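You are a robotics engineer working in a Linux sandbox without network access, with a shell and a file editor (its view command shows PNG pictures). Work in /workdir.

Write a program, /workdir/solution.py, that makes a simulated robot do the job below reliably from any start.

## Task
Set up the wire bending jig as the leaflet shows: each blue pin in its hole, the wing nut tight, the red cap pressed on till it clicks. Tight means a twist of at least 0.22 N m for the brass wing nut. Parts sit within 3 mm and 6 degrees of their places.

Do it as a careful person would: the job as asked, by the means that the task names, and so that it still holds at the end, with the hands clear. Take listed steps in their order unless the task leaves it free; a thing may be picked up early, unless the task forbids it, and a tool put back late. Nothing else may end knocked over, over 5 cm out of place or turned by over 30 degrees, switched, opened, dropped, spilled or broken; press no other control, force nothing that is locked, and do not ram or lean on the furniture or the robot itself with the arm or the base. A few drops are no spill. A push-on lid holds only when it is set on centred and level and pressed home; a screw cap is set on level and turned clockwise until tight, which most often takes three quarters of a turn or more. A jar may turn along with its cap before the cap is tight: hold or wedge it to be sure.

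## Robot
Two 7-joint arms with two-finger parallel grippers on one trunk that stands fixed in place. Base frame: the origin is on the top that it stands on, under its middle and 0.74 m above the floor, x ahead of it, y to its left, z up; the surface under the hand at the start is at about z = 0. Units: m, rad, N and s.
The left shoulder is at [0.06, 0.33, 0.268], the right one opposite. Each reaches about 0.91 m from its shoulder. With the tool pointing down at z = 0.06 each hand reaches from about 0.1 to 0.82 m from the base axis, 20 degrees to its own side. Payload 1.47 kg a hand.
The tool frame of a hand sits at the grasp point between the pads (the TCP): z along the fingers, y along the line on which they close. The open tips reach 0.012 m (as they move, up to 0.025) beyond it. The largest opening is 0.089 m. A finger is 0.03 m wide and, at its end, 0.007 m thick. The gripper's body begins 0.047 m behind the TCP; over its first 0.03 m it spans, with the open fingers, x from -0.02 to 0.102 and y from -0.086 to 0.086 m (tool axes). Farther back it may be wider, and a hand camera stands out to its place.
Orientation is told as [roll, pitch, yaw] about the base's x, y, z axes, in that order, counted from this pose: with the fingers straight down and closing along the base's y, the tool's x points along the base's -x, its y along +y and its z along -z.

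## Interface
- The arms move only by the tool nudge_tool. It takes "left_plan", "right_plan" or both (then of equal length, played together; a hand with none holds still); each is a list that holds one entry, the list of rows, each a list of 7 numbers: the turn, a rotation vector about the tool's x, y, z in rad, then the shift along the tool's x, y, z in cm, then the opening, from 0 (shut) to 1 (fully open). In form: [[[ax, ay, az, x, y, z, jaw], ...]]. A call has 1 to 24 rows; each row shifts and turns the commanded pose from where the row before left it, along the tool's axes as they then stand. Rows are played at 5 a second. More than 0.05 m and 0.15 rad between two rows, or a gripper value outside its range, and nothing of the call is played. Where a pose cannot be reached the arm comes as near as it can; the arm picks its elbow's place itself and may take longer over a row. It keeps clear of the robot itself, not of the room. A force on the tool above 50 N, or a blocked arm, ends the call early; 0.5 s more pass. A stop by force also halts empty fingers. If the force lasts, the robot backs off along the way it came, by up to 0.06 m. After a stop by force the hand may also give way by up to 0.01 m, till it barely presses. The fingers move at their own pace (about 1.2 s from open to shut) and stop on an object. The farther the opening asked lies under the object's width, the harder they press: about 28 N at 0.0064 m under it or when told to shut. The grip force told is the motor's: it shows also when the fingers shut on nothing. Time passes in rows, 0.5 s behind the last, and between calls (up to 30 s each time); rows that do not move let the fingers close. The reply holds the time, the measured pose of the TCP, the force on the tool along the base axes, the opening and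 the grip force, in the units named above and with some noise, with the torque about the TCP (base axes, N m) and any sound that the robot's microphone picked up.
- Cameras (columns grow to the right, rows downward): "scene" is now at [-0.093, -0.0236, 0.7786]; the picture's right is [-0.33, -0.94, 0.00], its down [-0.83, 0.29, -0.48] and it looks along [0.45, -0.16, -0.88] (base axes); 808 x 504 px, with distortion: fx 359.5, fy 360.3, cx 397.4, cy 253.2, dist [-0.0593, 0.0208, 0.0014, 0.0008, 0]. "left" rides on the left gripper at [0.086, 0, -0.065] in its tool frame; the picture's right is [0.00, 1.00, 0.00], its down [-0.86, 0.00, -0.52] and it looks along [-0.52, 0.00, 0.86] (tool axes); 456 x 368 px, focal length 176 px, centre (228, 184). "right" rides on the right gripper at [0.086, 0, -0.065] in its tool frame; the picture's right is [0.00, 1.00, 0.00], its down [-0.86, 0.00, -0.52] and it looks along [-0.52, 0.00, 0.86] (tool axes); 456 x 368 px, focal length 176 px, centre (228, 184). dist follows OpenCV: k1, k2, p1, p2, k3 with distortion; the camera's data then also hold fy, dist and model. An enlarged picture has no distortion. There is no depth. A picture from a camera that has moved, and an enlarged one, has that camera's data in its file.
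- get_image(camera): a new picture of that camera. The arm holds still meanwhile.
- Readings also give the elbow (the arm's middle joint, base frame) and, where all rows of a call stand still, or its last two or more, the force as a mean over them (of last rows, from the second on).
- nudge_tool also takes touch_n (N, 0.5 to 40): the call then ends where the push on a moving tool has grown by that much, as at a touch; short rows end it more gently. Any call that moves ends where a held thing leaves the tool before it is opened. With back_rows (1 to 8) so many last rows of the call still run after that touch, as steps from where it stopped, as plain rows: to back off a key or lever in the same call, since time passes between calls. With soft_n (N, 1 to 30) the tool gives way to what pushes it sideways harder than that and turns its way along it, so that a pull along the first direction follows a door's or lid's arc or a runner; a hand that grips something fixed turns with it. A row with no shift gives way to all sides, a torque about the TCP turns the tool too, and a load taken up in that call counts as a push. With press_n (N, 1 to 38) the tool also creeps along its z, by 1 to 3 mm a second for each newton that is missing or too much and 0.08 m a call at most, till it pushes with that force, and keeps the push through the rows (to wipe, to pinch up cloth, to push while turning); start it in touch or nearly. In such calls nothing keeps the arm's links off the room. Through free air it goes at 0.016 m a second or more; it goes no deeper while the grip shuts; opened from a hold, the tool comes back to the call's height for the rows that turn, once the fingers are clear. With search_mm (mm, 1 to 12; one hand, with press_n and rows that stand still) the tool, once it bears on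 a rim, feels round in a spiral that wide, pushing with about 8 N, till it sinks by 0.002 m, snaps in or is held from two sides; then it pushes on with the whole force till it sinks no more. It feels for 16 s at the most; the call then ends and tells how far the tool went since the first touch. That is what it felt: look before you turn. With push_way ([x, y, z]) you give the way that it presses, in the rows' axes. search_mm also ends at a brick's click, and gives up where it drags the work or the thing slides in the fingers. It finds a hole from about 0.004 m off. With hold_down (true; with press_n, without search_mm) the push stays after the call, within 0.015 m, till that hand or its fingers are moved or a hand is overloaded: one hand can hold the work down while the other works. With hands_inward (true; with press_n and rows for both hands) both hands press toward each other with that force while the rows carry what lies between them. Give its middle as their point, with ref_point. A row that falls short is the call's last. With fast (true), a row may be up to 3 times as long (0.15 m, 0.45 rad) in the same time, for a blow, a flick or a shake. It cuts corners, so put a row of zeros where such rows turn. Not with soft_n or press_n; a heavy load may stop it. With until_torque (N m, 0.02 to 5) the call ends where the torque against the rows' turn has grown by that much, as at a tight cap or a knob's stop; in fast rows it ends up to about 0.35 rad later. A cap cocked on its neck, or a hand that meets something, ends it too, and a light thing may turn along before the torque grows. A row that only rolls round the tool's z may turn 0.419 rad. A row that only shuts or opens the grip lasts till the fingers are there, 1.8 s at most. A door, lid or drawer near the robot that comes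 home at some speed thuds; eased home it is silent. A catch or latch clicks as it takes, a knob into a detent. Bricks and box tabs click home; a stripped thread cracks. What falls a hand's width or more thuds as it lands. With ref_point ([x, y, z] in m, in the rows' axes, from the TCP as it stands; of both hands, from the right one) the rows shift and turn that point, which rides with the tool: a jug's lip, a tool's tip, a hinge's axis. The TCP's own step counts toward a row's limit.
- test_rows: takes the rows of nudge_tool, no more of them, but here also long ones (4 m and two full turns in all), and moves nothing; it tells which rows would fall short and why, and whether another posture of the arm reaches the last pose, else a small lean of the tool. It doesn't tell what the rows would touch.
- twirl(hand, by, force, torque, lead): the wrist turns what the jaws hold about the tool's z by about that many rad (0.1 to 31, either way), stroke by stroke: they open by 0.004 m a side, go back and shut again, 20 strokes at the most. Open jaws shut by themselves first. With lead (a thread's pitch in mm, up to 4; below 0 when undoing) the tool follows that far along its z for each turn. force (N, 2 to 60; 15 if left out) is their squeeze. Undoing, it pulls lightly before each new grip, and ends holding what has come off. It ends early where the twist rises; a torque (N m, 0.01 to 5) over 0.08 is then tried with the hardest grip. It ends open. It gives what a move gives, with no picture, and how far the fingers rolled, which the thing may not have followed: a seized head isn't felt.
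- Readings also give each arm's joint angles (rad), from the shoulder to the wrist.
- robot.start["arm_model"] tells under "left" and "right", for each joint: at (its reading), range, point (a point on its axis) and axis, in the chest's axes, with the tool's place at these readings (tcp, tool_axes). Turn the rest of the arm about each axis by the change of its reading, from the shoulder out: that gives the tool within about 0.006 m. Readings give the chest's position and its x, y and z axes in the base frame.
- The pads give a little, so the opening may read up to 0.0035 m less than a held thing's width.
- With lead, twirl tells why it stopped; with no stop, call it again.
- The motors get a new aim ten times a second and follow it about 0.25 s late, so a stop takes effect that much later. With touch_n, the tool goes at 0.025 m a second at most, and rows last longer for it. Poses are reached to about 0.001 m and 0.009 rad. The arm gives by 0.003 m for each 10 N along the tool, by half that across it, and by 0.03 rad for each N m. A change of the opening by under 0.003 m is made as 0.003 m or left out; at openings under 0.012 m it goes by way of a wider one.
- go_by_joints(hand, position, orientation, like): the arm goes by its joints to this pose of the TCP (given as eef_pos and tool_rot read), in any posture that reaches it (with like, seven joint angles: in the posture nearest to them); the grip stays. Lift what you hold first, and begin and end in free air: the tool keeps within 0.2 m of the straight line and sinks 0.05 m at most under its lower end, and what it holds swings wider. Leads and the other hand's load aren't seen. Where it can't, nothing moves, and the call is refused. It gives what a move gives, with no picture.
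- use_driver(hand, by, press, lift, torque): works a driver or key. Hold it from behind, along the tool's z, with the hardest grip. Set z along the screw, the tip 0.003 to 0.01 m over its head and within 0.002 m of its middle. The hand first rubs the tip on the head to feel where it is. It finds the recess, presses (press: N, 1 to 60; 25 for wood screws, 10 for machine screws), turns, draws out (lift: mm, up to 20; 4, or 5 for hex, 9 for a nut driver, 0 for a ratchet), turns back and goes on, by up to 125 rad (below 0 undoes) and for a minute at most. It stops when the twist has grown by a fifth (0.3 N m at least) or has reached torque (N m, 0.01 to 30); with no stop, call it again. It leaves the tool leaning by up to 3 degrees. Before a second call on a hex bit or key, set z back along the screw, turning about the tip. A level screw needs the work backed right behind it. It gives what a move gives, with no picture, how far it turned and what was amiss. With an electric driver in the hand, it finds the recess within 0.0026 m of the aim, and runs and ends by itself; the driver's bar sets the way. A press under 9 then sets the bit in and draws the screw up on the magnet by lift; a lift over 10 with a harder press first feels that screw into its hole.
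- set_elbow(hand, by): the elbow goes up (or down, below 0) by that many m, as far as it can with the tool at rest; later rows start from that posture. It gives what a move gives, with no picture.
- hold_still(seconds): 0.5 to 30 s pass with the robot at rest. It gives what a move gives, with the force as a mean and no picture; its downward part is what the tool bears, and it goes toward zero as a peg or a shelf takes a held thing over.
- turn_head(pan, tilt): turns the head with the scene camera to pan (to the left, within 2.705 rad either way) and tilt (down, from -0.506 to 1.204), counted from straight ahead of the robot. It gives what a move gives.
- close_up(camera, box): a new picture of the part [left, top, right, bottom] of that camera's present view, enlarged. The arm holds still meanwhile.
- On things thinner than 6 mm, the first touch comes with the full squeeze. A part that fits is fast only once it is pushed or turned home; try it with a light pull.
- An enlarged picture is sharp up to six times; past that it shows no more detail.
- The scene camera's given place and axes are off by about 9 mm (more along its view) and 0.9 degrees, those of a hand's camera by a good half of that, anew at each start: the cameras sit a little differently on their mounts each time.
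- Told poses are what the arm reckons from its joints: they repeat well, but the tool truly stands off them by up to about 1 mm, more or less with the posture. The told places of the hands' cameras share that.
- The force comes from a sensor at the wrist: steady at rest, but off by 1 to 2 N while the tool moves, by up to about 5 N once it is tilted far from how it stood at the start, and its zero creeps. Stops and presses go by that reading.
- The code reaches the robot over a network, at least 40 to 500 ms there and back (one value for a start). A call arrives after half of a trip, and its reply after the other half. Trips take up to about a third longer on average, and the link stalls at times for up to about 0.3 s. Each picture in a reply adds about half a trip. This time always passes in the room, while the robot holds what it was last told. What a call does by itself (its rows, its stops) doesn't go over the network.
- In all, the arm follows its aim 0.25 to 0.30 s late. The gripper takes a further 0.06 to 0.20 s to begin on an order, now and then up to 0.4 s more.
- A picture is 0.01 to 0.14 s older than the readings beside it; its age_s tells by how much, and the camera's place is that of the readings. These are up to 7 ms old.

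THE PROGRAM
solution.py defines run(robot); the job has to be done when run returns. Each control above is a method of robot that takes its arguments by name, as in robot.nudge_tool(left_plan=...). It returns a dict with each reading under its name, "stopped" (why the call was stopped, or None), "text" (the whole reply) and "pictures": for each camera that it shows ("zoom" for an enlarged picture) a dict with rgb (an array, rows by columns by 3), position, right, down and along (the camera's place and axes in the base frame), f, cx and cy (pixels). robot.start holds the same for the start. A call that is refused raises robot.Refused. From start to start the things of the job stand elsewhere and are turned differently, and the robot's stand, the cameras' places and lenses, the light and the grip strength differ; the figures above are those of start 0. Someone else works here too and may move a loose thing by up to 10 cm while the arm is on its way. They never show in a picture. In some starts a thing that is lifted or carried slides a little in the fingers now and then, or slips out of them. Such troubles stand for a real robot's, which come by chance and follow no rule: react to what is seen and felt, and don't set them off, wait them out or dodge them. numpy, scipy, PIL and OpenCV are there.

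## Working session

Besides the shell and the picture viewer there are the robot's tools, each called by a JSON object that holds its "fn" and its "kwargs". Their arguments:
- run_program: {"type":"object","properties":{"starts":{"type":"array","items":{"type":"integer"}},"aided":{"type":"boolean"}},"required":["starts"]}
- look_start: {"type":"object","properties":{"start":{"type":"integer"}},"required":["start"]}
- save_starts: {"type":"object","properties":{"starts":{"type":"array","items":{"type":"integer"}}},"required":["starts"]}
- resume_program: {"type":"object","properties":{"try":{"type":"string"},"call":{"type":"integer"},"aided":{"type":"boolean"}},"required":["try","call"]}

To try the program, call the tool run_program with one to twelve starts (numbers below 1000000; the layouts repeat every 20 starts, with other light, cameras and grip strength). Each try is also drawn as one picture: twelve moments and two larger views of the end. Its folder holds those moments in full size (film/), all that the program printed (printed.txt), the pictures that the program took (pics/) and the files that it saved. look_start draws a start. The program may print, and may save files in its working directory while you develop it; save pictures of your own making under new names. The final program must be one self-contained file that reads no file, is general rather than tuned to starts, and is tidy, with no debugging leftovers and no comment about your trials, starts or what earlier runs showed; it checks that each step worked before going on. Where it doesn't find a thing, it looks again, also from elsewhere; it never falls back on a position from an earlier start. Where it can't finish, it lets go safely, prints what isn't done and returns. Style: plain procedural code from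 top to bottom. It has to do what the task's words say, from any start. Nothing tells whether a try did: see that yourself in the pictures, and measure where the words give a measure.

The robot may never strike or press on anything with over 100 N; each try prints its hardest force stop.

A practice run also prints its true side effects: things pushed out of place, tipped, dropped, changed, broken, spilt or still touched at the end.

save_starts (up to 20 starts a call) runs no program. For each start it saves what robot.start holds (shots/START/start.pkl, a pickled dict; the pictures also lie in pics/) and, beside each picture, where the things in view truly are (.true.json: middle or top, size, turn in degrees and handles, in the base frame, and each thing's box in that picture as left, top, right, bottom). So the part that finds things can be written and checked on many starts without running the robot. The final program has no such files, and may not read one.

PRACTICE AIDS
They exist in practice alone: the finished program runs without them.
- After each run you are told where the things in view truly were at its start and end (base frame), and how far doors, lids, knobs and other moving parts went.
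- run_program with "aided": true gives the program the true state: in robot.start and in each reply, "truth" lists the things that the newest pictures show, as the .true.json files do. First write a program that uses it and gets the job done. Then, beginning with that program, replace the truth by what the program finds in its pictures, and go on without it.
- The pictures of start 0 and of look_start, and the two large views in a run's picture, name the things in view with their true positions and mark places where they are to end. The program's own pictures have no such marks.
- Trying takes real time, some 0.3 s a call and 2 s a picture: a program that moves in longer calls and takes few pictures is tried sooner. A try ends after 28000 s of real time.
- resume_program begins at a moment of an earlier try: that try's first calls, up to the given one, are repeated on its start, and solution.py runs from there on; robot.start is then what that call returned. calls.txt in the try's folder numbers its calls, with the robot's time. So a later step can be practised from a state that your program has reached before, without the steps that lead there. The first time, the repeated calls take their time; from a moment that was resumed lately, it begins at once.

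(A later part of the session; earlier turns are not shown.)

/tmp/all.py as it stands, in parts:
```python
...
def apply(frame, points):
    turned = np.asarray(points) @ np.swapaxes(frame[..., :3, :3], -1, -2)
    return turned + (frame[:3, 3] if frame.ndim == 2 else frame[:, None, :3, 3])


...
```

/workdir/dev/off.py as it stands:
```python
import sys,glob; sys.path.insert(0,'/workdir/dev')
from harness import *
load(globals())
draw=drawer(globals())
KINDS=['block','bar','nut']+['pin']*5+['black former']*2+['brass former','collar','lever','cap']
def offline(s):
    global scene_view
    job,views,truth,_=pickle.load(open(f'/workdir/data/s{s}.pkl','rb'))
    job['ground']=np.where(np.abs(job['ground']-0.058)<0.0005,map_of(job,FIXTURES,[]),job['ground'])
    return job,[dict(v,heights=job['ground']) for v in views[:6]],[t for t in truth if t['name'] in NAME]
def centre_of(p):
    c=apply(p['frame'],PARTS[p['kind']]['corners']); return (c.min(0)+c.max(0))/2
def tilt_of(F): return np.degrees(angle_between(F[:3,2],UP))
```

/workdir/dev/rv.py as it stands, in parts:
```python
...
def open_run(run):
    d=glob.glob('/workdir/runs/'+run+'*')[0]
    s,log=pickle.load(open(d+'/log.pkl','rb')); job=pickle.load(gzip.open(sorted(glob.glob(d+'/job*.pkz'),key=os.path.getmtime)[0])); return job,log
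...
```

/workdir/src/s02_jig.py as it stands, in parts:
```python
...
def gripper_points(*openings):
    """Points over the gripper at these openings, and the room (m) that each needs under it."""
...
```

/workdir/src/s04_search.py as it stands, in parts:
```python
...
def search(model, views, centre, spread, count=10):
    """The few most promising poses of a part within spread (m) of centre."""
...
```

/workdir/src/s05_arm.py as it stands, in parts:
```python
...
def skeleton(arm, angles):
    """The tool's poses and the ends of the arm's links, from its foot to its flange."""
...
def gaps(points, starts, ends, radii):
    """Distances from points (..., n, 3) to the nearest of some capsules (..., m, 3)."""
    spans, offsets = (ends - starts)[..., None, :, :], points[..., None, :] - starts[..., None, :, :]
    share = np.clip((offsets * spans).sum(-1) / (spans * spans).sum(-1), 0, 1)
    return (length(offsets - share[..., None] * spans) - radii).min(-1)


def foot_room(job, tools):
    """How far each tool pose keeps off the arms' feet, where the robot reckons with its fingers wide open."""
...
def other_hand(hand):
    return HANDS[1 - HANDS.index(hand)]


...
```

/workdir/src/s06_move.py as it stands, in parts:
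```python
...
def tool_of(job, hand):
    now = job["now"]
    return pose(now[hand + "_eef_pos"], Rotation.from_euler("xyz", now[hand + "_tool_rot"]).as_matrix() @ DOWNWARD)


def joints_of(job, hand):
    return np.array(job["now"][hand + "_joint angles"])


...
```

```bash
cd /workdir && cat src/s11_fit.py src/s12_run.py; cat dev/trace.py
```

```text
# ---------------------------------------------------------------- fitting a part

TIGHT = 0.3
WRIST_END = 2.2


def height_over(job, hand, goal):
    return tool_of(job, hand)[2, 3] - goal[2, 3]


def downhill(job, hand):
    """The way to push so that the tool goes straight down: under load the arm gives outward as well as upward."""
    return unit(0.2 * unit((job[hand]["points"][0] - job[hand]["aim"][:3, 3]) * [1, 1, 0]) - UP)


def press(job, hand, force, rows, way=-UP, **options):
    """Push down with that force for so many rows."""
    play(job, hand, np.zeros((rows, 6)), press_n=force, push_way=(way @ job[hand]["aim"][:3, :3]).tolist(), **options)
    job[hand]["aim"] = tool_of(job, hand)


def insert(job, hand, targets, short=0.0):
    """Lower the held part into its place, or to short (m) over it; returns the tool's pose with the part home, or None."""
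    for _ in range(3):
        goal = line_up(job, hand, targets, 0.04)
        if goal is None:
            return None
        slide(job, hand, shifted(goal, -2 * MM * UP), 0.003, touch_n=8)
        if holding(job, hand) and height_over(job, hand, goal) > short + 3 * MM:
            press(job, hand, 10, 3, search_mm=3)
        if holding(job, hand) and height_over(job, hand, goal) < short + 3 * MM:
            return goal
        rise(job, hand, 0.055 - height_over(job, hand, goal), 0.005)
    return None


def winding(arm, angles):
    """The angle of the wrist's last joint, counted clockwise as seen from behind the tool."""
    return angles[..., 6] * np.sign(arm["axes"][6] @ arm["tool"][:3, 2])


def twist(job, hand, centre, angle, step=0.14, **options):
    """Turn the tool clockwise about the vertical through centre; tells whether it went all the way."""
    count = int(np.ceil(abs(angle) / step))
    turning = pose(centre, about("z", -angle / count)) @ pose(-centre)
    row = inverse(job[hand]["aim"]) @ turning @ job[hand]["aim"]
    stopped = play(job, hand, [[*turn_of(row[:3, :3]), *row[:3, 3].round(6)]] * count, **options)["stopped"]
    job[hand]["aim"] = tool_of(job, hand) if stopped or "press_n" in options else np.linalg.matrix_power(turning, count) @ job[hand]["aim"]
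    return not stopped


def start_nut(job, hand, seat):
    """Set the held nut on the stud with the wrist wound back, turn it into the thread and let go; tells whether it got there."""
    arm = job[hand]
    wound = winding(arm, solve(arm, (seat @ inverse(arm["hold"]))[None])[0][0])
    goal = insert(job, hand, (seat @ pose(axes=about("z", wound + WRIST_END)))[None], 8 * MM)
    if goal is not None:
        for _ in range(2):
            stroke = np.clip(WRIST_END - winding(arm, joints_of(job, hand)), 0.1, WRIST_END)
            twist(job, hand, (goal @ arm["hold"])[:3, 3], stroke, press_n=4, until_torque=TIGHT)
        let_go(job, hand)
    return goal is not None


def screw_down(job, part, seat):
    """Turn the nut on the stud by its hub, half a turn at a time, until it resists twice; tells whether it did."""
    grip, room = PARTS["nut"]["grips"][0], room_of(job)
    wings = pose(seat[:3, 3], about("z", np.arctan2(*part["frame"][1::-1, 0])))
    tools = equals(PARTS["nut"], wings) @ pose((fingertip(grip["width"]) - 3.5 * MM) * UP, DOWNWARD)
    ways = []
    for hand in HANDS:
        costs, angles = reach_costs(job, hand, shifted(tools, 0.05 * UP), room)
        costs += np.abs(winding(job[hand], angles) - WRIST_END + np.pi / 2) + 3 * job[hand]["parked"]
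        ways += [(cost, hand, tool, posture) for cost, tool, posture in zip(costs, tools, angles)]
    _, hand, tool, angles = min(ways, key=lambda way: way[0])
    if not travel(job, hand, shifted(tool, 0.05 * UP), angles, room):
        return False
    arm, tool, resisted = job[hand], plate_shift(job, hand, seat[:3, 3]) @ tool, 0
    centre, arm["release"] = tool[:3, 3], 52 * MM
    set_jaw(job, hand, arm["release"])
    if not (slide(job, hand, shifted(tool, 0.04 * UP)) and slide(job, hand, tool, 0.005, touch_n=6)):
        resisted = -1
    for _ in range(24):
        if resisted in (-1, 2):
            break
        set_jaw(job, hand, 0.0)
        stroke = np.clip(WRIST_END - winding(arm, joints_of(job, hand)), 0.6, 3.3)
        free = twist(job, hand, centre, min(stroke, 0.6) if resisted else stroke, 0.03 if resisted else 0.14, until_torque=TIGHT)
        say('   stroke', state(job, hand), truth_near('nut', seat[:3, 3] + [0, 0, 0.0045]))
        resisted = -1 if opening_of(job, hand) < 10 * MM else 0 if free else resisted + 1
        set_jaw(job, hand, arm["release"])
        slide(job, hand, pose(centre, about("z", np.arctan2(*arm["aim"][1::-1, 1]) - np.pi / 2) @ DOWNWARD))
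        if resisted < 2 and winding(arm, joints_of(job, hand)) > WRIST_END - 0.3:
            twist(job, hand, centre, -np.pi)
    part["frame"] = pose(seat[:3, 3], arm["aim"][:3, :3] @ DOWNWARD)
    let_go(job, hand)
    return resisted == 2


def start_cap(job, hand, seat):
    """Set the held cap on the post, press as hard as the grip bears and let go; tells whether it got there."""
    job["snapped"] = False
    goal = insert(job, hand, equals(PARTS["cap"], seat), 5 * MM)
    if goal is not None:
        press(job, hand, 16, 8, downhill(job, hand))
        let_go(job, hand)
    return goal is not None


def press_home(job, seat):
    """Press the cap on the post with the shut fingertips, ever harder, until it snaps on; tells whether it did."""
    room = room_of(job)
    tools = pose(seat[:3, 3] + (8 * MM + fingertip(0.0)) * UP, facing(np.radians(np.arange(0, 360, 45))))
    ways = []
    for hand in HANDS:
        costs, angles = reach_costs(job, hand, shifted(tools, 0.04 * UP), room)
        costs += 3 * job[hand]["parked"] + 0.2 * np.abs(angles - joints_of(job, hand)).max(1)
        ways += [(cost, hand, tool, posture) for cost, tool, posture in zip(costs, tools, angles)]
    _, hand, tool, angles = min(ways, key=lambda way: way[0])
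    if not travel(job, hand, shifted(tool, 0.04 * UP), angles, room):
        return False
    set_jaw(job, hand, 0.0)
    slide(job, hand, shifted(tool, -2 * MM * UP), 0.004, touch_n=5)
    for force in (20, 30, 38):
        if not job["snapped"]:
            press(job, hand, force, 8, downhill(job, hand))
            say('   press', force, state(job, hand), height_over(job, hand, tool) / MM)
    for _ in range(8):
        if not job["snapped"] and job["now"][hand + "_contact_force"][2] < 46:
            play(job, hand, [[0, 0, 0, *MM * downhill(job, hand) @ job[hand]["aim"][:3, :3]], [0] * 6])
            say('   push', state(job, hand), height_over(job, hand, tool) / MM)
    job[hand]["aim"] = tool_of(job, hand)
    rise(job, hand, 0.06, 0.01)
    return job["snapped"]


def sits_at(model, frame, seat, above=2.5 * MM):
    """Whether a pose is that of a part at its seat, or at most that far above it."""
    offset = frame[:3, 3] - seat[:3, 3]
    return length(offset[:2]) < 2.5 * MM and -2.5 * MM < offset[2] < above and turn_apart(model, frame, seat) < 0.1


def shows_at(job, hand, part, seat):
    """Whether the hand's camera, from where it is, shows a part at that seat."""
    model = PARTS[part["kind"]]
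    set_jaw(job, hand, WIDEST)
    view = hand_view(job, hand, middle_of(model, seat), min(model["radius"] + 0.025, 0.12), heights_of(job, part))
    seen, share = settle(model, seat, [view], [0.03, 0.03, 0.1, MM, MM, 2 * MM])
    return share > 0.6 and sits_at(model, seen, seat)


def fit(job, hand, seat):
    """Bring the held part to its seat and let go; tells whether it is seen to need nothing more."""
    part = job[hand]["held"]
    model = PARTS[part["kind"]]
    if part["kind"] == "nut":
        start_nut(job, hand, seat)
    elif part["kind"] == "cap":
        if start_cap(job, hand, seat) and job["snapped"]:
            return shows_at(job, hand, part, seat)
    elif insert(job, hand, equals(model, seat, True)) is not None:
        let_go(job, hand)
        return shows_at(job, hand, part, seat)
    put_aside(job, hand)
    return False


def finish(job, part, seat):
    """For a part that was just measured: None unless it is at or over its seat, else whether it could be made fast there."""
    model = PARTS[part["kind"]]
    if part["kind"] == "nut" and sits_at(dict(symmetry="round"), part["frame"], seat, 10 * MM):
        return screw_down(job, part, seat) and inspect(job, part) and sits_at(dict(symmetry="round"), part["frame"], seat, 1.5 * MM)
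    if part["kind"] == "cap" and sits_at(dict(symmetry="ends"), part["frame"], seat, 6 * MM) and part["frame"][2, 2] > 0:
        snapped = job["snapped"] or press_home(job, seat)
        return inspect(job, part) and sits_at(model, part["frame"], seat, 2.5 * MM if snapped else 0.8 * MM)
    return sits_at(model, part["frame"], seat) or None


# ---------------------------------------------------------------- the job

def spares_of(job, kind):
    return [part for part in loose_parts(job) if part["kind"] == kind]


def look_for(job, kind, thoroughly):
    """Find a part of that kind from the head, and failing that with the hands."""
    survey(job, SURE - 0.15 if thoroughly else DOUBTFUL)
    if not spares_of(job, kind):
        sweep(job, kind)
    if not spares_of(job, kind):
        job["mirages"].clear()


def shift_part(job, part, move):
    """Take a part and set it down as planned."""
    if pick(job, part, move):
        set_down(job, move["hand"], PARTS[part["kind"]]["rests"][move["rest"]:])
        put_aside(job, move["hand"])


def move_away(job, part):
    """Take a part that is in the way to a free spot, if it can be had."""
    part["fails"], part["rest"] = part["fails"] + 1, np.inf
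    move = plan_move(job, part) if inspect(job, part) else None
    if move is not None:
        shift_part(job, part, move)


def in_the_way(job, part):
    """The loose parts that lie on the plate at none of their seats, and the neighbours of a part that could not be taken."""
    def astray(other):
        seats = [job["plate"] @ place for _, kind, place in STEPS if kind == other["kind"]]
        return on_plate(job, other["frame"]) and apart(np.array(seats), other["frame"]).min() > 0.01

    def crowding(other):
        return part["fails"] > 1 and not on_plate(job, other["frame"]) and apart(other["frame"], part["frame"]) < 0.06

    return [other for other in loose_parts(job) if other is not part and other["fails"] < 2 and (astray(other) or crowding(other))]


def attempt(job, part, place):
    """Bring a part one move nearer to its place on the plate; tells whether it is there and needs nothing more."""
    if not inspect(job, part):
        return False
    follow_plate(job)
    seat = job["plate"] @ place
    done = finish(job, part, seat)
    if done is not None:
        return done
    move = plan_move(job, part, seat)
    if move is None:
        part["fails"], part["rest"] = part["fails"] + 2, np.inf
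    elif move["rest"] is not None:
        shift_part(job, part, move)
    elif pick(job, part, move):
        return fit(job, move["hand"], seat)
    else:
        part["fails"] += 1
    return False


def do_step(job, name, kind, place):
    """Fit one part of that kind at its place on the plate; tells whether it is there."""
    searches, job["refused"] = 0, []
    for _ in range(20):
        if job["stale"] or not spares_of(job, kind):
            look_for(job, kind, searches % 3 > 0)
            searches += 1
        if not spares_of(job, kind):
            continue
        part = min(spares_of(job, kind), key=lambda part: (apart(part["frame"], job["plate"] @ place) > 0.01, part["fails"],
                                                           not on_plate(job, part["frame"]), part["rest"], -abs(part["frame"][2, 2])))
        if in_the_way(job, part):
            move_away(job, in_the_way(job, part)[0])
        elif attempt(job, part, place):
            part["done"], part["frame"] = name, part["frame"] if kind == "nut" else job["plate"] @ place
            return True
    return False


def open_steps(job):
    return [step for step in STEPS if all(part["done"] != step[0] for part in job["parts"])]


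def review(job):
    """Look the jig over from the head and reopen the step of any part that no longer shows at its seat."""
    for hand in HANDS:
        park(job, hand)
    view = scene_view(job, job["plate"][:3, 3], 0.16)
    for part in job["parts"]:
        model, views = PARTS[part["kind"]], [dict(view, heights=heights_of(job, part))]
        found, missed = agreement(model, settle(model, part["frame"], views, [0.03] * 3 + [MM] * 3)[0], views)
        if missed > 2 * found + 20:
            part["done"] = None


def clear_away(job):
    """Free the hands and take them out of the way."""
    for hand in sorted(HANDS, key=lambda hand: job[hand]["parked"]):
        try:
            put_aside(job, hand)
            park(job, hand)
        except (RuntimeError, job["robot"].Refused) as trouble:
            print(f"The {hand} hand could not be cleared away: {trouble}")


def run(robot):
    job = new_job(robot)
    try:
        get_bearings(job)
        for _ in range(2):
            if open_steps(job) and all(do_step(job, *step) for step in open_steps(job)):
                review(job)
    except (RuntimeError, robot.Refused) as trouble:
        print(f"Stopped: {trouble}")
    clear_away(job)
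    left = [name for name, _, _ in open_steps(job)]
    print("Not done: " + "; ".join(left) if left else "The jig is set up as the leaflet shows.")
# wraps functions of the program with logging
JOB=[None]; _draw=drawer(globals()); _n=[0]; _depth=[0]
def calls(): return len(JOB[0]['robot'].log)
def last_truth():
    for n,k,r in JOB[0]['robot'].log[::-1]:
        if isinstance(r,dict) and r.get('truth'): return r['truth']
    return []
def truth_near(kind,at):
    ts=[t for t in last_truth() if NAME.get(t['name'])==kind]
    if not ts: return None
    t=min(ts,key=lambda t:length(np.array(t['centre'])-at)); return '%s t%s y%s'%(((np.array(t['centre'])-at)/MM).round(1),t.get('tilt',0),t.get('yaw'))
def centre(kind,F):
    c=apply(F,PARTS[kind]['corners']); return (c.min(0)+c.max(0))/2
def tilt_of(F): return np.degrees(angle_between(F[:3,2],UP))
def shot(tag,model,frames,views):
    ims=[]
    for v in views:
        im=None
        for F,c in zip(frames,((255,0,255),(0,255,0))): im=_draw(model,F,v,1,im,c)
        ims.append(im)
    cv2.imwrite('d%03d_%s.jpg'%(calls(),tag.replace(' ','_')),np.hstack(ims)[...,::-1])
def kind_of(model): return next((k for k,m in PARTS.items() if m is model),'?')
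def wrap(name,after):
    f=globals()[name]
    def g(*a,**k):
        t=time.time(); _depth[0]+=1
        try: r=f(*a,**k)
        finally: _depth[0]-=1
        m=after(r,*a,**k)
        if m is not None: say('#%d'%calls(),' '*_depth[0]+name,m,'%.0fs'%(time.time()-t) if time.time()-t>5 else '')
        return r
    globals()[name]=g
def _lik(r,model,frame,views,*a):
    who=sys._getframe(2).f_code.co_name
    if who in('spot_parts','survey','pick') or (who=='locate' and len(views)==1): return None
    shot(who+'_'+kind_of(model),model,[frame],views); return '%s %s %.2f'%(who,kind_of(model),r)
wrap('likeness',_lik)
wrap('survey',lambda r,job,*a:[p['kind'] for p in job['parts'] if p['frame'] is None])
wrap('inspect',lambda r,job,p:(p['kind'],r) if not r else '%s at %s tilt %.0f truth %s'%(p['kind'],p['frame'][:3,3].round(3),tilt_of(p['frame']),truth_near(p['kind'],centre(p['kind'],p['frame']))))
wrap('plan_move',lambda m,job,p,*a:'FAIL' if not m else '%s w%.0f cost %.1f lean %.0f,%.0f rest %s'%(m['hand'],m['grip']['width']/MM,m['cost'],180-tilt_of(m['source']@m['tool']),180-tilt_of(m.get('target',m['source'])@m['tool']),m['rest']))
wrap('pick',lambda r,job,p,m:'%s open %.1f grip %.0f hold %s'%(r,opening_of(job,m['hand'])/MM,job['now'][m['hand']+'_gripper_force'],(job[m['hand']]['hold'][:3,3]/MM).round(1) if r else ''))
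def _hold(r,job,h,*a):
    if r and job[h]['held'] is not None and np.abs(job[h]['hold'][1,3])<0.001 and _depth[0]>5: return None
    a=job[h]
    if a['held'] is None: return r
    F=tool_of(job,h)@a['hold']; return '%s hold %s tilt %.1f truth %s'%(r,(a['hold'][:3,3]/MM).round(1),tilt_of(F),truth_near(a['held']['kind'],centre(a['held']['kind'],F)))
wrap('check_hold',_hold)
wrap('plate_shift',lambda r,job,h,t:'%s %.2f'%(((apply(r,t)-t)/MM).round(1),np.degrees(turn_of(r[:3,:3])[2])))
wrap('travel',lambda r,job,h,*a:None if r else h+' failed')
wrap('line_up',lambda r,*a:None if r is not None else 'failed')
wrap('handiest',lambda r,*a:None if r is not None else 'none')
wrap('insert',lambda r,job,h,*a:'failed' if r is None else 'over %.1f'%(height_over(job,h,r)/MM))
wrap('press',lambda r,job,h,*a,**k:state(job,h)+' '+job['now']['text'].split('\n')[-1][:200] if 'search_mm' in k else None)
wrap('set_down',lambda r,*a:r)
wrap('fit',lambda r,job,h,place:'%s'%r)
def _agr(r,model,frame,views):
    who=sys._getframe(2).f_code.co_name
    if who in('likeness','merit','<lambda>'): return None
    shot(who+'_'+kind_of(model),model,[frame],views); return '%s %s %.0f/%.0f'%(who,kind_of(model),*r)
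def _set(r,model,frame,views,tol):
    who=sys._getframe(2).f_code.co_name
    if who=='locate' or (who=='check_hold' and tol[0]>0.1 ): return None
    shot(who+'_'+kind_of(model),model,[r[0]],views); return '%s %s %.2f d%s a%.1f'%(who,kind_of(model),r[1],((r[0]-frame)[:3,3]/MM).round(1),np.degrees(turn_apart(model,r[0],frame)))
wrap('settle',_set)
for _f in ('screw_down','press_home','move_away','sweep','finish'): wrap(_f,lambda r,*a:r)
import gzip
def snap():
    job=JOB[0]; j={k:v for k,v in job.items() if k not in('robot','now')}
    pickle.dump(j,gzip.open('job%d.pkz'%calls(),'wb',1)); say('#%d snap'%calls())
def unsnap(robot,path):
    job=pickle.load(gzip.open('/workdir/runs/'+path+'.pkz')); job['robot']=robot; job['now']=robot.start; JOB[0]=job; return job
def state(job,h):
    n=job['now']; return 'z %.1f F %s T %s open %.1f j7 %.2f %s'%((tool_of(job,h)[2,3]-PLATE_TOP)/MM,n[h+'_contact_force'],n[h+'_wrist_torque'],opening_of(job,h)/MM,joints_of(job,h)[6],[l[:150] for l in n['text'].split('\n') if 'sound' in l.lower() or 'click' in l.lower() or 'heard' in l.lower()])

_ds=do_step
def do_step(job,name,*a):
    snap(); say('==',name,'t=%.0f'%job['now']['t']); t=time.time(); r=_ds(job,name,*a); say('#%d'%calls(),'STEP',name,r,'%.0fs'%(time.time()-t))
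    if not r: FAILED.append(name); STEPS[:]=[s for s in STEPS if s[0]!=name]
    return True
FAILED=[]; ALL_STEPS=list(STEPS)
_ag=agreement
def agreement(model,frame,views):
    r=_ag(model,frame,views)
    if sys._getframe(1).f_code.co_name=='review': REV.append('%s %.0f/%.0f'%(kind_of(model)[:5],*r))
    return r
REV=[]
_rv=review
def review(job):
    keep=job['parts']; job['parts']=[p for p in keep if p['done']]; _rv(job); job['parts']=keep; say('review',REV); REV.clear()
_nj=new_job
def new_job(robot):
    JOB[0]=_nj(robot); return JOB[0]
def verdict(job):
    job['robot'].get_image(camera='scene'); truth=last_truth(); bad=[]; out=[]
    for name,kind,place in ALL_STEPS:
        c=centre(kind,job['plate']@place); ts=[t for t in truth if NAME.get(t['name'])==kind]
        if not ts: bad.append(name+' unseen'); continue
        t=min(ts,key=lambda t:length(np.array(t['centre'])-c)); d=(np.array(t['centre'])-c)/MM
        if length(d)>2.2 or min(t.get('tilt',0),180-t.get('tilt',0))>3: bad.append('%s %s t%s'%(name,d.round(1),t.get('tilt')))
        if kind in('cap','nut','lever'): out.append('%s %s y%s t%s'%(kind,d.round(1),t['yaw'],t.get('tilt')))
    say('VERDICT','bad' if bad or FAILED else 'ok',FAILED,bad,out,'snaps',job['snapped'],'t=%.0f'%job['now']['t'])

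wrap('follow_plate',lambda r,job:None)
_fp=follow_plate
def follow_plate(job):
    old=job['plate']; _fp(job)
    if job['plate'] is not old: say('#%d'%calls(),'FOLLOW',((job['plate']-old)[:3,3]/MM).round(1),'%.2f'%np.degrees(turn_of(job['plate'][:3,:3]@old[:3,:3].T)[2]))
```

```bash
cd /workdir; cat dev/harness.py; cat dev/dig.py; cat dev/st.sh; cat dev/rv.py; df -h /workdir | tail -1
```

```text
import pickle,time,sys,os
SECTIONS=sorted(f for f in os.listdir('/workdir/src') if f.startswith('s') and f.endswith('.py'))
def load(G,upto=99):
    for f in SECTIONS:
        if int(f[1:3])<=upto: exec(compile(open('/workdir/src/'+f).read(),f,'exec'),G)
    G['np'].set_printoptions(precision=3,suppress=True,linewidth=170)
class Proxy:
    def __init__(s,robot): s._r=robot; s.start=robot.start; s.Refused=robot.Refused; s.log=[]
    def __getattr__(s,name):
        def f(**k):
            try: r=getattr(s._r,name)(**k)
            except s.Refused as e:
                s.log.append((name,k,str(e))); say('REFUSED',name,str(e)[:300]); raise
            s.log.append((name,k,r))
            if r.get('stopped'): say('  stop #%d'%len(s.log),name,r['stopped'].split(';')[0][8:130])
            return r
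        return f
    def save(s): pickle.dump((s.start,s.log),open('log.pkl','wb'))
_out=[None]
def say(*a):
    if _out[0] is None: _out[0]=open('out.txt','w')
    print(*a,file=_out[0],flush=True)
NAME={'blue forming pin':'pin','large black former':'black former','small brass former':'brass former','white pivot collar':'collar','red pivot cap':'cap','yellow stop block':'block','green clamp bar':'bar','brass wing nut':'nut','bending lever':'lever'}
def drawer(G):
    np,cv2=G['np'],G['cv2']
    def draw(model,frame,view,scale=2,img=None,colour=(255,0,255)):
        if img is None: img=cv2.resize(np.clip((view['colours']-10)*(130/view['colours'].mean()),0,255).astype(np.uint8),None,fx=scale,fy=scale,interpolation=cv2.INTER_CUBIC)
        if frame is None: return img
        i,o=G['visible_edges'](model,G['apply'](G['inverse'](frame),view['camera'][:3,3]))
        P=G['apply'](frame,model['at'][i]); k=G['unblocked'](view,P)
        for p,oo in zip(G['project'](view,P)[k],o[k]):
            cv2.circle(img,tuple(int(v) for v in np.clip((p+.5)*scale-.5,-999,9999)*16),12,colour if oo else (0,255,255),-1,cv2.LINE_AA,4)
        return img
    return draw
import sys,glob,re
for d in sorted(glob.glob('/workdir/runs/%s*'%sys.argv[1])):
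    try: L=open(d+'/out.txt').read().split('\n')
    except Exception: continue
    out=[];cur=None
    for l in L:
        if l.startswith('=='): cur=dict(n=l[3:].split(' t=')[0].replace('pin in row ','p').replace(', column ',''),ev=[])
        if cur is None: continue
        for pat,tag in (('plan_move FAIL','F'),('pick False','p'),('left the tool','DROP'),('REFUSED','r'),('fit False','f'),('set_down True','s'),('set_down False','S'),("inspect ('",'i'),(' survey ','v'),('sweep','W'),('insert failed','I'),(' press ','h'),('check_hold False','c'),('finish False','X'),('move_away','m'),('FOLLOW','L'),('travel left failed','t'),('travel right failed','t'),('force on the tool above','FORCE'),('blocked','BLOCK')):
            if pat in l and 'def' not in l: cur['ev'].append(tag)
        if ' STEP ' in l:
            e=''.join(cur['ev']); ok='True' in l
            if e or not ok: out.append('%s%s:%s'%(cur['n'].split()[-1] if 'former' not in cur['n'] else cur['n'].replace(' former','').replace(' black',''),'' if ok else '!!',e))
    v=[l for l in L if l.startswith(('VERDICT','CRASH'))]
    print(d.split('/')[-1],' '.join(out)); print('     ',v[0][8:300] if v else 'no verdict')
# usage: st.sh run step-pattern [max lines]
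awk -v p="$2" '/^== /{on=($0~p)} on' /workdir/runs/$1*/out.txt | grep -v "settle\|likeness\|snap\|as much as was asked\|plate_shift" | sed 's/  */ /g;s/\[ /[/g;s/ \]/]/g;s/np.float64//g' | cut -c1-${4:-150} | head -${3:-40}
exec(open('/workdir/dev/off.py').read())
import gzip
def open_run(run):
    d=glob.glob('/workdir/runs/'+run+'*')[0]
    s,log=pickle.load(open(d+'/log.pkl','rb')); job=pickle.load(gzip.open(sorted(glob.glob(d+'/job*.pkz'),key=os.path.getmtime)[0])); return job,log
def view_at(job,log,call):
    n,k,r=log[call-1]; h=k['camera']; job['now']=log[call-2][2]; tool=tool_of(job,h)
    v=make_view(r['pictures']['zoom'],job[h],tool@LENS); v['blockers']=[faces(apply(tool,s)) for s in finger_solids(opening_of(job,h))[:4]]
    v['tool']=tool; v['hand']=h; v['opening']=opening_of(job,h); v['truth']=r.get('truth'); return v
def snap_of(run,after):
    d=glob.glob('/workdir/runs/'+run+'*')[0]
    n=min(int(os.path.basename(f)[3:-4]) for f in glob.glob(d+'/job*.pkz') if int(os.path.basename(f)[3:-4])>=after)
    return pickle.load(gzip.open(d+'/job%d.pkz'%n))
def show(mv): return 'FAIL' if not mv else '%s w%.0f c%.1f(%.0f,%.0f) r%s'%(mv['hand'][0],mv['grip']['width']/MM,mv['cost'],180-tilt_of(mv['source']@mv['tool']),180-tilt_of(mv.get('target',mv['source'])@mv['tool']),mv.get('rest'))
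def log_of(run): return pickle.load(open(glob.glob('/workdir/runs/'+run+'*')[0]+'/log.pkl','rb'))[1]
/dev/vda        252G   11G   71G  13% /
```

```bash
cd /workdir && python dev/dig.py 026; cat dev/t25.py; cat dev/cl.py; ls runs/026_start54 | head -30
```

```text
026_start50 block:vh nut:ssf p22:h p44:DROPtSv near:t lever:h
      ok [] [] ['nut [ 0.   0.  -0.3] y167.0 t0', 'lever [ 0.6  0.1 -0. ] y-90.0 t0', 'cap [0.1 0.1 0.1] y-25.0 t0'] snaps True t=1170
026_start51 block:v nut:srsf brass:pv lever:h
      ok [] [] ['nut [ 0.6  1.  -0.3] y56.0 t0', 'lever [-0.2 -0.2 -0. ] y-90.0 t0', 'cap [0.3 0.8 0.1] y-36.0 t0'] snaps True t=1126
026_start52 block:v nut:Sssrsf p13:h p24:h p35:h brass:pv lever:h cap:hfh
      ok [] [] ['nut [-0.2  0.1 -0.3] y167.0 t0', 'lever [-1.1 -0.2 -0. ] y-90.0 t0', 'cap [-0.6 -0.2  0.1] y-80.0 t0'] snaps True t=1212
026_start53 block:v
      bad [] ['pin in row 1, column 3 [ 89.9 -56.2 -27. ] t66', 'pin in row 2, column 2 [-0.1 92.8 -6. ] t0', 'pin in row 2, column 4 [119.9 -26.2 -27. ] t66', 'pin in row 3, column 5 [149.9   3.8 -27. ] t66', 'pin in row 4, column 4 [ 59.9 152.9  -6. ] t0', 'far black former [-149.1   62.8  -22. 
026_start54 block:v bar:h nut:DROPpvtSssIsff p44:s far:tpivtpppttpv near:v cap:hfhh
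      ok [] [] ['nut [ 0.1 -0.1 -0.3] y-5.0 t0', 'lever [ 0.4 -0.3 -0. ] y-90.0 t0', 'cap [-0.1 -0.3  0.1] y139.0 t0'] snaps True t=1791
026_start55 block:v bar!!:pttittittittittittittittittittittittittittittittittittitti nut:tSsrsf p44:s cap:h
      bad ['green clamp bar'] ['green clamp bar [-168.3 -271.1  -29.4] t15'] ['nut [-0.3 -0.1 -0.3] y-107.0 t0', 'lever [-0.  -0.2 -0. ] y-90.0 t0', 'cap [-0.5 -0.2  0.1] y-140.0 t0'] snaps True t=1208
026_start56 block:v nut:SDROPtSvSsssf far:DROPtIfv cap:fhh
      ok [] [] ['nut [ 0.4  0.  -0.3] y165.0 t0', 'lever [ 0.9  0.1 -0. ] y-90.0 t0', 'cap [0.4 0.1 0.1] y166.0 t0'] snaps True t=1181
026_start57 block:vh bar:h nut:DROPpvssf p44:spvDROPtSv lever:h cap!!:shhIsfFsfFrshhIsfFsfFshhhIsfFsfFshhhIsf
      bad ['red cap'] ['red cap [ -64.7 -105.3  -43.9] t180'] ['nut [ 0.3 -0.3 -0.3] y-11.0 t0', 'lever [ 0.8  0.7 -0. ] y-90.0 t0', 'cap [ -64.7 -105.3  -43.9] y-40.0 t180'] snaps False t=2238
026_start58 block:v bar:h nut:Sssf p44:h lever:h cap:h
      ok [] [] ['nut [ 0.4 -0.4 -0.3] y166.0 t0', 'lever [-0.6 -0.7 -0. ] y-90.0 t0', 'cap [-0.1 -0.7  0.1] y4.0 t0'] snaps True t=987
026_start59 block:vh bar:tsDROPtIcSfv nut:SsssDROPpvpvstpsf lever:h cap:h
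      ok [] [] ['nut [ 0.6 -0.2 -0.3] y168.0 t0', 'lever [-0.  -0.3 -0. ] y-90.0 t0', 'cap [ 0.5 -0.3  0.1] y153.0 t0'] snaps True t=1334
026_start61 block:v bar:DROPppvs nut!!:iiiiiiiiiiiiiiiiiiii p35:DROPpv p44:s collar:h lever:DROPpv cap:fh
      bad ['wing nut'] ['wing nut [-124.4 -351.5  -49.2] t90'] ['nut [-124.4 -351.5  -49.2] y-177.0 t90', 'lever [ 0.  -0.6 -0. ] y-90.0 t0', 'cap [-0.5 -0.6  0.1] y40.0 t0'] snaps True t=1059
026_start65 block:v nut:Ssssf p13:h p44:h cap:shfh
      ok [] [] ['nut [ 0.3  0.2 -0.3] y59.0 t0', 'lever [ 0.7  0.2 -0. ] y-90.0 t0', 'cap [0.2 0.2 0.1] y-175.0 t0'] snaps True t=1219
exec(open('/workdir/dev/rv.py').read())
rows=pickle.load(open('/workdir/data/rows.pkl','rb')); ok=np.array([r['ok'] for r in rows]); room=dict(wide=np.zeros(MAP_CELLS,np.float32)-1)
sp=np.array([arm_room(r['arms'],r['h'],r['j'][None],room)[0] for r in rows]); j4=np.array([r['j'][3] for r in rows]); print(len(OPEN_HAND))
for lo,hi in((-1,0),(0,.004),(.004,.008),(.008,.011),(.011,.015),(.015,.025),(.025,1)):
    m=(sp>lo)&(sp<=hi); print(lo,hi,m.sum(),'ok',ok[m].sum(),'| j4<3',(m&(j4<3)).sum(),ok[m&(j4<3)].sum())
exec(open('/workdir/dev/rv.py').read())
log=log_of(sys.argv[1])
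for rg in sys.argv[2:]:
    a,b=map(int,rg.split('-'))
    for i in range(a-1,b):
        n,k,r=log[i]; h=k.get('hand') or next((x.split('_')[0] for x in k if 'plan' in x),None)
        if isinstance(r,str): print(i+1,n,'REFUSED',r[:40]); continue
        if not h: continue
        want=(np.array(k['position'])-r[h+'_eef_pos'])/MM if 'position' in k else np.array(k[h+'_plan'][0])[:,3:6].sum(0)*10
        extra=[l[l.find('row'):][:110] for l in r['text'].split('\n') if 'out of reach' in l]
        print(('%d %s %s %s %s at %s F%s o%.0f %s %s'%(i+1,n[:5],h[0],'d%.0f'%length(want),{a[:5]:b for a,b in k.items() if a in('touch_n','press_n')} or '',(np.array(r[h+'_eef_pos'])/MM).round().astype(int),np.round(r[h+'_contact_force']).astype(int),r[h+'_opening']/MM,(r['stopped'] or '')[:70],extra or '')).replace('  ',' ').replace('  ',' '))
    print()
calls.txt
d071_locate_block.jpg
d074_pick_block.jpg
d081_check_hold_block.jpg
d084_check_hold_block.jpg
d093_shows_at_block.jpg
d099_locate_bar.jpg
d102_pick_bar.jpg
d109_check_hold_bar.jpg
d112_check_hold_bar.jpg
d122_shows_at_bar.jpg
d128_locate_nut.jpg
d131_pick_nut.jpg
d161_locate_nut.jpg
d164_pick_nut.jpg
d171_check_hold_nut.jpg
d174_check_hold_nut.jpg
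d187_locate_nut.jpg
d190_pick_nut.jpg
d197_check_hold_nut.jpg
d200_check_hold_nut.jpg
d211_locate_nut.jpg
d214_pick_nut.jpg
d221_check_hold_nut.jpg
d224_check_hold_nut.jpg
d235_locate_nut.jpg
d238_pick_nut.jpg
d245_check_hold_nut.jpg
d248_check_hold_nut.jpg
d263_locate_black_former.jpg
```

```bash
cd /workdir && sh dev/st.sh 026_start54 far 70 170; python dev/cl.py 026_start54 560-575
```

```text
== far black former t=1050
#527 inspect black former at [0.224 0.214 0.022] tilt 0 truth [0.4 -0.5 0.] t0 y-170.0 8s
#527 plan_move right w30 cost 1.6 lean 0,0 rest None 
#534 travel right failed 14s
#534 pick False open 89.0 grip 0 hold 14s
#540 inspect ('black former', np.False_) 9s
#548 survey [] 13s
#550 travel right failed 
#564 inspect black former at [0.151 0.378 0.015] tilt 34 truth [0.6 0.4 0.3] t34 y-75.0 24s
#564 plan_move left w30 cost 9.9 lean 35,39 rest 0 
#571 pick False open 40.3 grip 0 hold 11s
#586 inspect black former at [0.152 0.378 0.015] tilt 34 truth [0.4 0.4 0.3] t34 y-75.0 23s
#586 plan_move left w30 cost 11.0 lean 50,54 rest 0 
#598 pick False open 40.3 grip 0 hold 29s
#612 inspect black former at [0.151 0.377 0.015] tilt 33 truth [0.8 0.5 0.4] t34 y-75.0 21s
#612 plan_move left w32 cost 12.0 lean 30,30 rest 2 
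#629 pick False open 41.6 grip 0 hold 36s
#630 travel left failed 
#631 travel left failed 
#644 inspect black former at [0.151 0.378 0.015] tilt 34 truth [-0.2 0.2 -0.7] t34 y-77.0 72s
#644 plan_move left w28 cost 15.6 lean 30,30 rest 2 
#660 pick False open 38.1 grip 0 hold 29s
#668 survey ['black former'] 31s
#683 inspect black former at [0.224 0.213 0.022] tilt 0 truth [-0.1 -0.1 0.] t0 y-170.0 26s
#683 plan_move right w30 cost 1.6 lean 0,0 rest None 
#693 check_hold True hold [0.2 0.1 20.4] tilt 0.2 truth [-0.3 0.2 0.3] t0 y-170.0 
#693 pick True open 30.1 grip 21 hold [0.2 0.1 20.4] 22s
#698 check_hold True hold [0.2 0.1 20.4] tilt 0.3 truth [-0.2 1.2 -0.1] t0 y153.0 
#702 insert over -0.2 24s
#707 fit True 33s
#707 STEP far black former True 416s
560 go_by l d1 at [308 522 167] F[ 0 -1 -1] o89 
561 go_by l d1 at [182 360 125] F[-1 -1 0] o89 
562 nudge l d18 at [183 360 107] F[-1 -2 0] o89 
565 go_by l d1 at [506 407 296] F[ 0 0 -1] o89 
566 go_by l d1 at [154 382 96] F[ 0 -2 0] o89 
569 nudge l d0 at [154 382 96] F[ 2 -2 2] o41 
570 nudge l d11 at [154 382 96] F[ 2 -2 2] o41 ["row 1 (row 1: the arm would meet the robot's body; short by 0.011 m and 0.0 rad)"]
571 nudge l d50 at [153 382 146] F[ 0 -2 0] o40 
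572 go_by l d1 at [506 408 295] F[ 0 -1 -1] o40 
573 go_by l d1 at [182 360 107] F[-1 -1 0] o40 
574 nudge l d0 at [183 360 107] F[-1 -1 0] o88 
```

```bash
cd /workdir && cat dev/off.py; cat > dev/t30.py <<'EOF'
exec(open('/workdir/dev/rv.py').read())
import re
def parts_room(job,hand,angles):
    other = job[other_hand(hand)]
    tools, ends = skeleton(job[hand], angles)
    parked = skeleton(other, PARKING[None])[1][0]
    starts, stops, radii = np.vstack([parked[:-1], MAST[0]]), np.vstack([parked[1:], MAST[1]]), np.r_[LINK_RADII, MAST[2]]
    links = np.concatenate([ends[:, 5:], (ends[:, 4:-1] + ends[:, 5:]) / 2], 1)
    girths = np.tile(LINK_RADII[4:], 2)
    gripper = apply(tools, gripper_points(0.02, WIDEST)[0][::16])
    own = ends[:, :5], ends[:, 1:6], LINK_RADII[:5]
    return np.array([(gaps(links, starts, stops, radii) - girths).min(1), gaps(gripper, starts, stops, radii).min(1),
                   gaps(gripper, *own).min(1), (gaps(ends[:, 7:], *own) - LINK_RADII[6:]).min(1), foot_room(job, tools)])[:,0]
for d in sorted(glob.glob('/workdir/runs/026*')):
    job,log=open_run(os.path.basename(d))
    for i,(n,k,r) in enumerate(log):
        if isinstance(r,dict) and n=='nudge_tool' and 'would meet' in r['text']:
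            h=next(x.split('_')[0] for x in k if 'plan' in x)
            job['now']=r; T=tool_of(job,h); j=joints_of(job,h)
            m=re.search(r'row (\d+): the arm would meet ([^;]*);',r['text'])
            way=T[:3,:3]@np.array(k[h+'_plan'][0])[0,3:6]*10
            print(d[-2:],i+1,h[0],m.group(1,2),(T[:3,3]/MM).round(),'way',way.round(),'lean %.0f'%(180-tilt_of(T)),'j',j.round(2),(parts_room(job,h,j[None])/MM).round())
EOF
python dev/t30.py
```

```text
import sys,glob; sys.path.insert(0,'/workdir/dev')
from harness import *
load(globals())
draw=drawer(globals())
KINDS=['block','bar','nut']+['pin']*5+['black former']*2+['brass former','collar','lever','cap']
def offline(s):
    global scene_view
    job,views,truth,_=pickle.load(open(f'/workdir/data/s{s}.pkl','rb'))
    job['ground']=np.where(np.abs(job['ground']-0.058)<0.0005,map_of(job,FIXTURES,[]),job['ground'])
    return job,[dict(v,heights=job['ground']) for v in views[:6]],[t for t in truth if t['name'] in NAME]
def centre_of(p):
    c=apply(p['frame'],PARTS[p['kind']]['corners']); return (c.min(0)+c.max(0))/2
def tilt_of(F): return np.degrees(angle_between(F[:3,2],UP))
54 570 l ('1', "the robot's body") [154. 382.  96.] way [ -1.   0. -10.] lean 35 j [-0.45 -0.5  -0.02  2.93 -0.03  1.33 -0.27] [169. 316.  25.  87.  15.]
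54 597 l ('1', "the robot's body") [157. 382.  91.] way [ -0.   0. -10.] lean 50 j [-0.39 -0.14 -0.01  2.76 -0.04  1.4   2.92] [219. 306.  23. 134.  17.]
54 626 l ('1', "the robot's body") [154. 379.  42.] way [-0. -0.  9.] lean 30 j [-0.37 -0.41 -0.    3.06 -0.07  1.02 -0.06] [184. 307.  26.  49.  11.]
54 629 l ('1', "the robot's body") [154. 379.  42.] way [-0. -0. 10.] lean 30 j [-0.37 -0.41 -0.    3.06 -0.07  1.02 -0.06] [184. 306.  25.  49.  10.]
54 630 l ('1', "the robot's body") [154. 379.  42.] way [-0. -0. 17.] lean 30 j [-0.37 -0.41 -0.    3.06 -0.07  1.02 -0.06] [184. 306.  25.  49.  10.]
54 631 l ('1', "the robot's body") [154. 379.  42.] way [-0. -0. 17.] lean 30 j [-0.37 -0.41 -0.    3.06 -0.07  1.02 -0.06] [184. 306.  25.  49.  10.]
54 632 l ('1', "the robot's body") [154. 379.  42.] way [-0. -0. 29.] lean 30 j [-0.37 -0.41 -0.    3.06 -0.07  1.02 -0.06] [184. 306.  25.  49.  10.]
55 105 l ('2', "the robot's body") [ 165. -337.   43.] way [-0. -0.  9.] lean 26 j [1.28 0.81 0.06 1.49 0.58 0.72 1.01] [ 61.  19. 372. 236.   9.]
55 108 l ('2', "the robot's body") [ 165. -337.   48.] way [-0. -0. 10.] lean 26 j [1.28 0.8  0.06 1.49 0.57 0.73 1.02] [ 61.  19. 372. 236.   9.]
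55 109 l ('1', "the robot's body") [ 165. -337.   47.] way [-0.  0. 27.] lean 26 j [1.28 0.8  0.06 1.49 0.57 0.73 1.02] [ 61.  19. 372. 236.   9.]
55 110 l ('1', "the robot's body") [ 165. -337.   47.] way [-0.  0. 28.] lean 26 j [1.28 0.8  0.06 1.49 0.57 0.73 1.02] [ 61.  19. 372. 236.   9.]
55 111 l ('1', "the robot's body") [ 165. -337.   47.] way [-0.  0. 28.] lean 26 j [1.28 0.8  0.06 1.49 0.57 0.73 1.02] [ 61.  19. 372. 236.   9.]
55 112 l ('1', "the robot's body") [ 165. -337.   47.] way [ 0.  0. 28.] lean 26 j [1.28 0.8  0.06 1.49 0.57 0.73 1.02] [ 61.  19. 372. 236.   9.]
55 113 l ('1', "the robot's body") [ 165. -337.   47.] way [ 0.  0. 28.] lean 26 j [1.28 0.8  0.06 1.49 0.57 0.73 1.02] [ 61.  19. 372. 236.   9.]
55 114 l ('1', "the robot's body") [ 165. -337.   47.] way [ 0.  0. 28.] lean 26 j [1.28 0.8  0.06 1.49 0.57 0.73 1.02] [ 61.  19. 372. 236.   9.]
55 115 l ('1', "the robot's body") [ 165. -337.   47.] way [ 0.  0. 28.] lean 26 j [1.28 0.8  0.06 1.49 0.57 0.73 1.02] [ 61.  19. 372. 236.   9.]
55 116 l ('1', "the robot's body") [ 165. -337.   47.] way [ 0.  0. 28.] lean 26 j [1.28 0.8  0.06 1.49 0.57 0.73 1.02] [ 61.  19. 372. 236.   9.]
55 117 l ('1', "the robot's body") [ 165. -337.   47.] way [ 0.  0. 28.] lean 26 j [1.28 0.8  0.06 1.49 0.57 0.73 1.02] [ 61.  19. 372. 236.   9.]
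55 118 l ('1', "the robot's body") [ 165. -337.   47.] way [ 0.  0. 28.] lean 26 j [1.28 0.8  0.06 1.49 0.57 0.73 1.02] [ 61.  19. 372. 236.   9.]
55 119 l ('1', "the robot's body") [ 165. -337.   47.] way [ 0.  0. 28.] lean 26 j [1.28 0.8  0.06 1.49 0.57 0.73 1.02] [ 61.  19. 372. 236.   9.]
55 120 l ('1', "the robot's body") [ 165. -337.   47.] way [ 0.  0. 28.] lean 26 j [1.28 0.8  0.06 1.49 0.57 0.73 1.02] [ 61.  19. 372. 236.   9.]
55 121 l ('1', "the robot's body") [ 165. -337.   47.] way [ 0.  0. 28.] lean 26 j [1.28 0.8  0.06 1.49 0.57 0.73 1.02] [ 61.  19. 372. 236.   9.]
55 122 l ('1', "the robot's body") [ 165. -337.   47.] way [ 0.  0. 28.] lean 26 j [1.28 0.8  0.06 1.49 0.57 0.73 1.02] [ 61.  19. 372. 236.   9.]
55 123 l ('1', "the robot's body") [ 165. -337.   47.] way [ 0.  0. 28.] lean 26 j [1.28 0.8  0.06 1.49 0.57 0.73 1.02] [ 61.  19. 372. 236.   9.]
55 124 l ('1', "the robot's body") [ 165. -337.   47.] way [ 0.  0. 28.] lean 26 j [1.28 0.8  0.06 1.49 0.57 0.73 1.02] [ 61.  19. 372. 236.   9.]
55 125 l ('1', "the robot's body") [ 165. -337.   47.] way [ 0.  0. 28.] lean 26 j [1.28 0.8  0.06 1.49 0.57 0.73 1.02] [ 61.  19. 372. 236.   9.]
55 126 l ('1', "the robot's body") [ 165. -337.   47.] way [ 0.  0. 28.] lean 26 j [1.28 0.8  0.06 1.49 0.57 0.73 1.02] [ 61.  19. 372. 236.   9.]
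55 127 l ('1', "the robot's body") [ 165. -337.   47.] way [ 0.  0. 28.] lean 26 j [1.28 0.8  0.06 1.49 0.57 0.73 1.02] [ 61.  19. 372. 236.   9.]
55 128 l ('1', "the robot's body") [ 165. -337.   47.] way [ 0.  0. 28.] lean 26 j [1.28 0.8  0.06 1.49 0.57 0.73 1.02] [ 61.  19. 372. 236.   9.]
55 129 l ('1', "the robot's body") [ 165. -337.   47.] way [ 0.  0. 28.] lean 26 j [1.28 0.8  0.06 1.49 0.57 0.73 1.02] [ 61.  19. 372. 236.   9.]
55 130 l ('1', "the robot's body") [ 165. -337.   47.] way [ 0.  0. 28.] lean 26 j [1.28 0.8  0.06 1.49 0.57 0.73 1.02] [ 61.  19. 372. 236.   9.]
55 131 l ('1', "the robot's body") [ 165. -337.   47.] way [ 0.  0. 28.] lean 26 j [1.28 0.8  0.06 1.49 0.57 0.73 1.02] [ 61.  19. 372. 236.   9.]
55 132 l ('1', "the robot's body") [ 165. -337.   47.] way [ 0.  0. 28.] lean 26 j [1.28 0.8  0.06 1.49 0.57 0.73 1.02] [ 61.  19. 372. 236.   9.]
55 133 l ('1', "the robot's body") [ 165. -337.   47.] way [ 0.  0. 28.] lean 26 j [1.28 0.8  0.06 1.49 0.57 0.73 1.02] [ 61.  19. 372. 236.   9.]
55 134 l ('1', "the robot's body") [ 165. -337.   47.] way [ 0.  0. 28.] lean 26 j [1.28 0.8  0.06 1.49 0.57 0.73 1.02] [ 61.  19. 372. 236.   9.]
55 135 l ('1', "the robot's body") [ 165. -337.   47.] way [ 0.  0. 28.] lean 26 j [1.28 0.8  0.06 1.49 0.57 0.73 1.02] [ 61.  19. 372. 236.   9.]
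55 136 l ('1', "the robot's body") [ 165. -337.   47.] way [ 0.  0. 28.] lean 26 j [1.28 0.8  0.06 1.49 0.57 0.73 1.02] [ 61.  19. 372. 236.   9.]
55 137 l ('1', "the robot's body") [ 165. -337.   47.] way [ 0.  0. 28.] lean 26 j [1.28 0.8  0.06 1.49 0.57 0.73 1.02] [ 61.  19. 372. 236.   9.]
55 138 l ('1', "the robot's body") [ 165. -337.   47.] way [ 0.  0. 28.] lean 26 j [1.28 0.8  0.06 1.49 0.57 0.73 1.02] [ 61.  19. 372. 236.   9.]
55 139 l ('1', "the robot's body") [ 165. -337.   47.] way [ 0.  0. 28.] lean 26 j [1.28 0.8  0.06 1.49 0.57 0.73 1.02] [ 61.  19. 372. 236.   9.]
55 140 l ('1', "the robot's body") [ 165. -337.   47.] way [ 0.  0. 28.] lean 26 j [1.28 0.8  0.06 1.49 0.57 0.73 1.02] [ 61.  19. 372. 236.   9.]
55 141 l ('1', "the robot's body") [ 165. -337.   47.] way [ 0.  0. 28.] lean 26 j [1.28 0.8  0.06 1.49 0.57 0.73 1.02] [ 61.  19. 372. 236.   9.]
55 142 l ('1', "the robot's body") [ 165. -337.   47.] way [ 0.  0. 28.] lean 26 j [1.28 0.8  0.06 1.49 0.57 0.73 1.02] [ 61.  19. 372. 236.   9.]
55 143 l ('1', "the robot's body") [ 165. -337.   47.] way [ 0.  0. 28.] lean 26 j [1.28 0.8  0.06 1.49 0.57 0.73 1.02] [ 61.  19. 372. 236.   9.]
55 144 l ('1', "the robot's body") [ 165. -337.   47.] way [ 0.  0. 28.] lean 26 j [1.28 0.8  0.06 1.49 0.57 0.73 1.02] [ 61.  19. 372. 236.   9.]
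55 145 l ('1', "the robot's body") [ 165. -337.   47.] way [ 0.  0. 28.] lean 26 j [1.28 0.8  0.06 1.49 0.57 0.73 1.02] [ 61.  19. 372. 236.   9.]
55 146 l ('1', "the robot's body") [ 165. -337.   47.] way [ 0.  0. 28.] lean 26 j [1.28 0.8  0.06 1.49 0.57 0.73 1.02] [ 61.  19. 372. 236.   9.]
55 147 l ('1', "the robot's body") [ 165. -337.   47.] way [ 0.  0. 26.] lean 26 j [1.28 0.8  0.06 1.49 0.57 0.73 1.02] [ 61.  19. 372. 236.   9.]
55 148 l ('1', "the robot's body") [ 165. -337.   47.] way [ 0.  0. 28.] lean 26 j [1.28 0.8  0.06 1.49 0.57 0.73 1.02] [ 61.  19. 372. 236.   9.]
```

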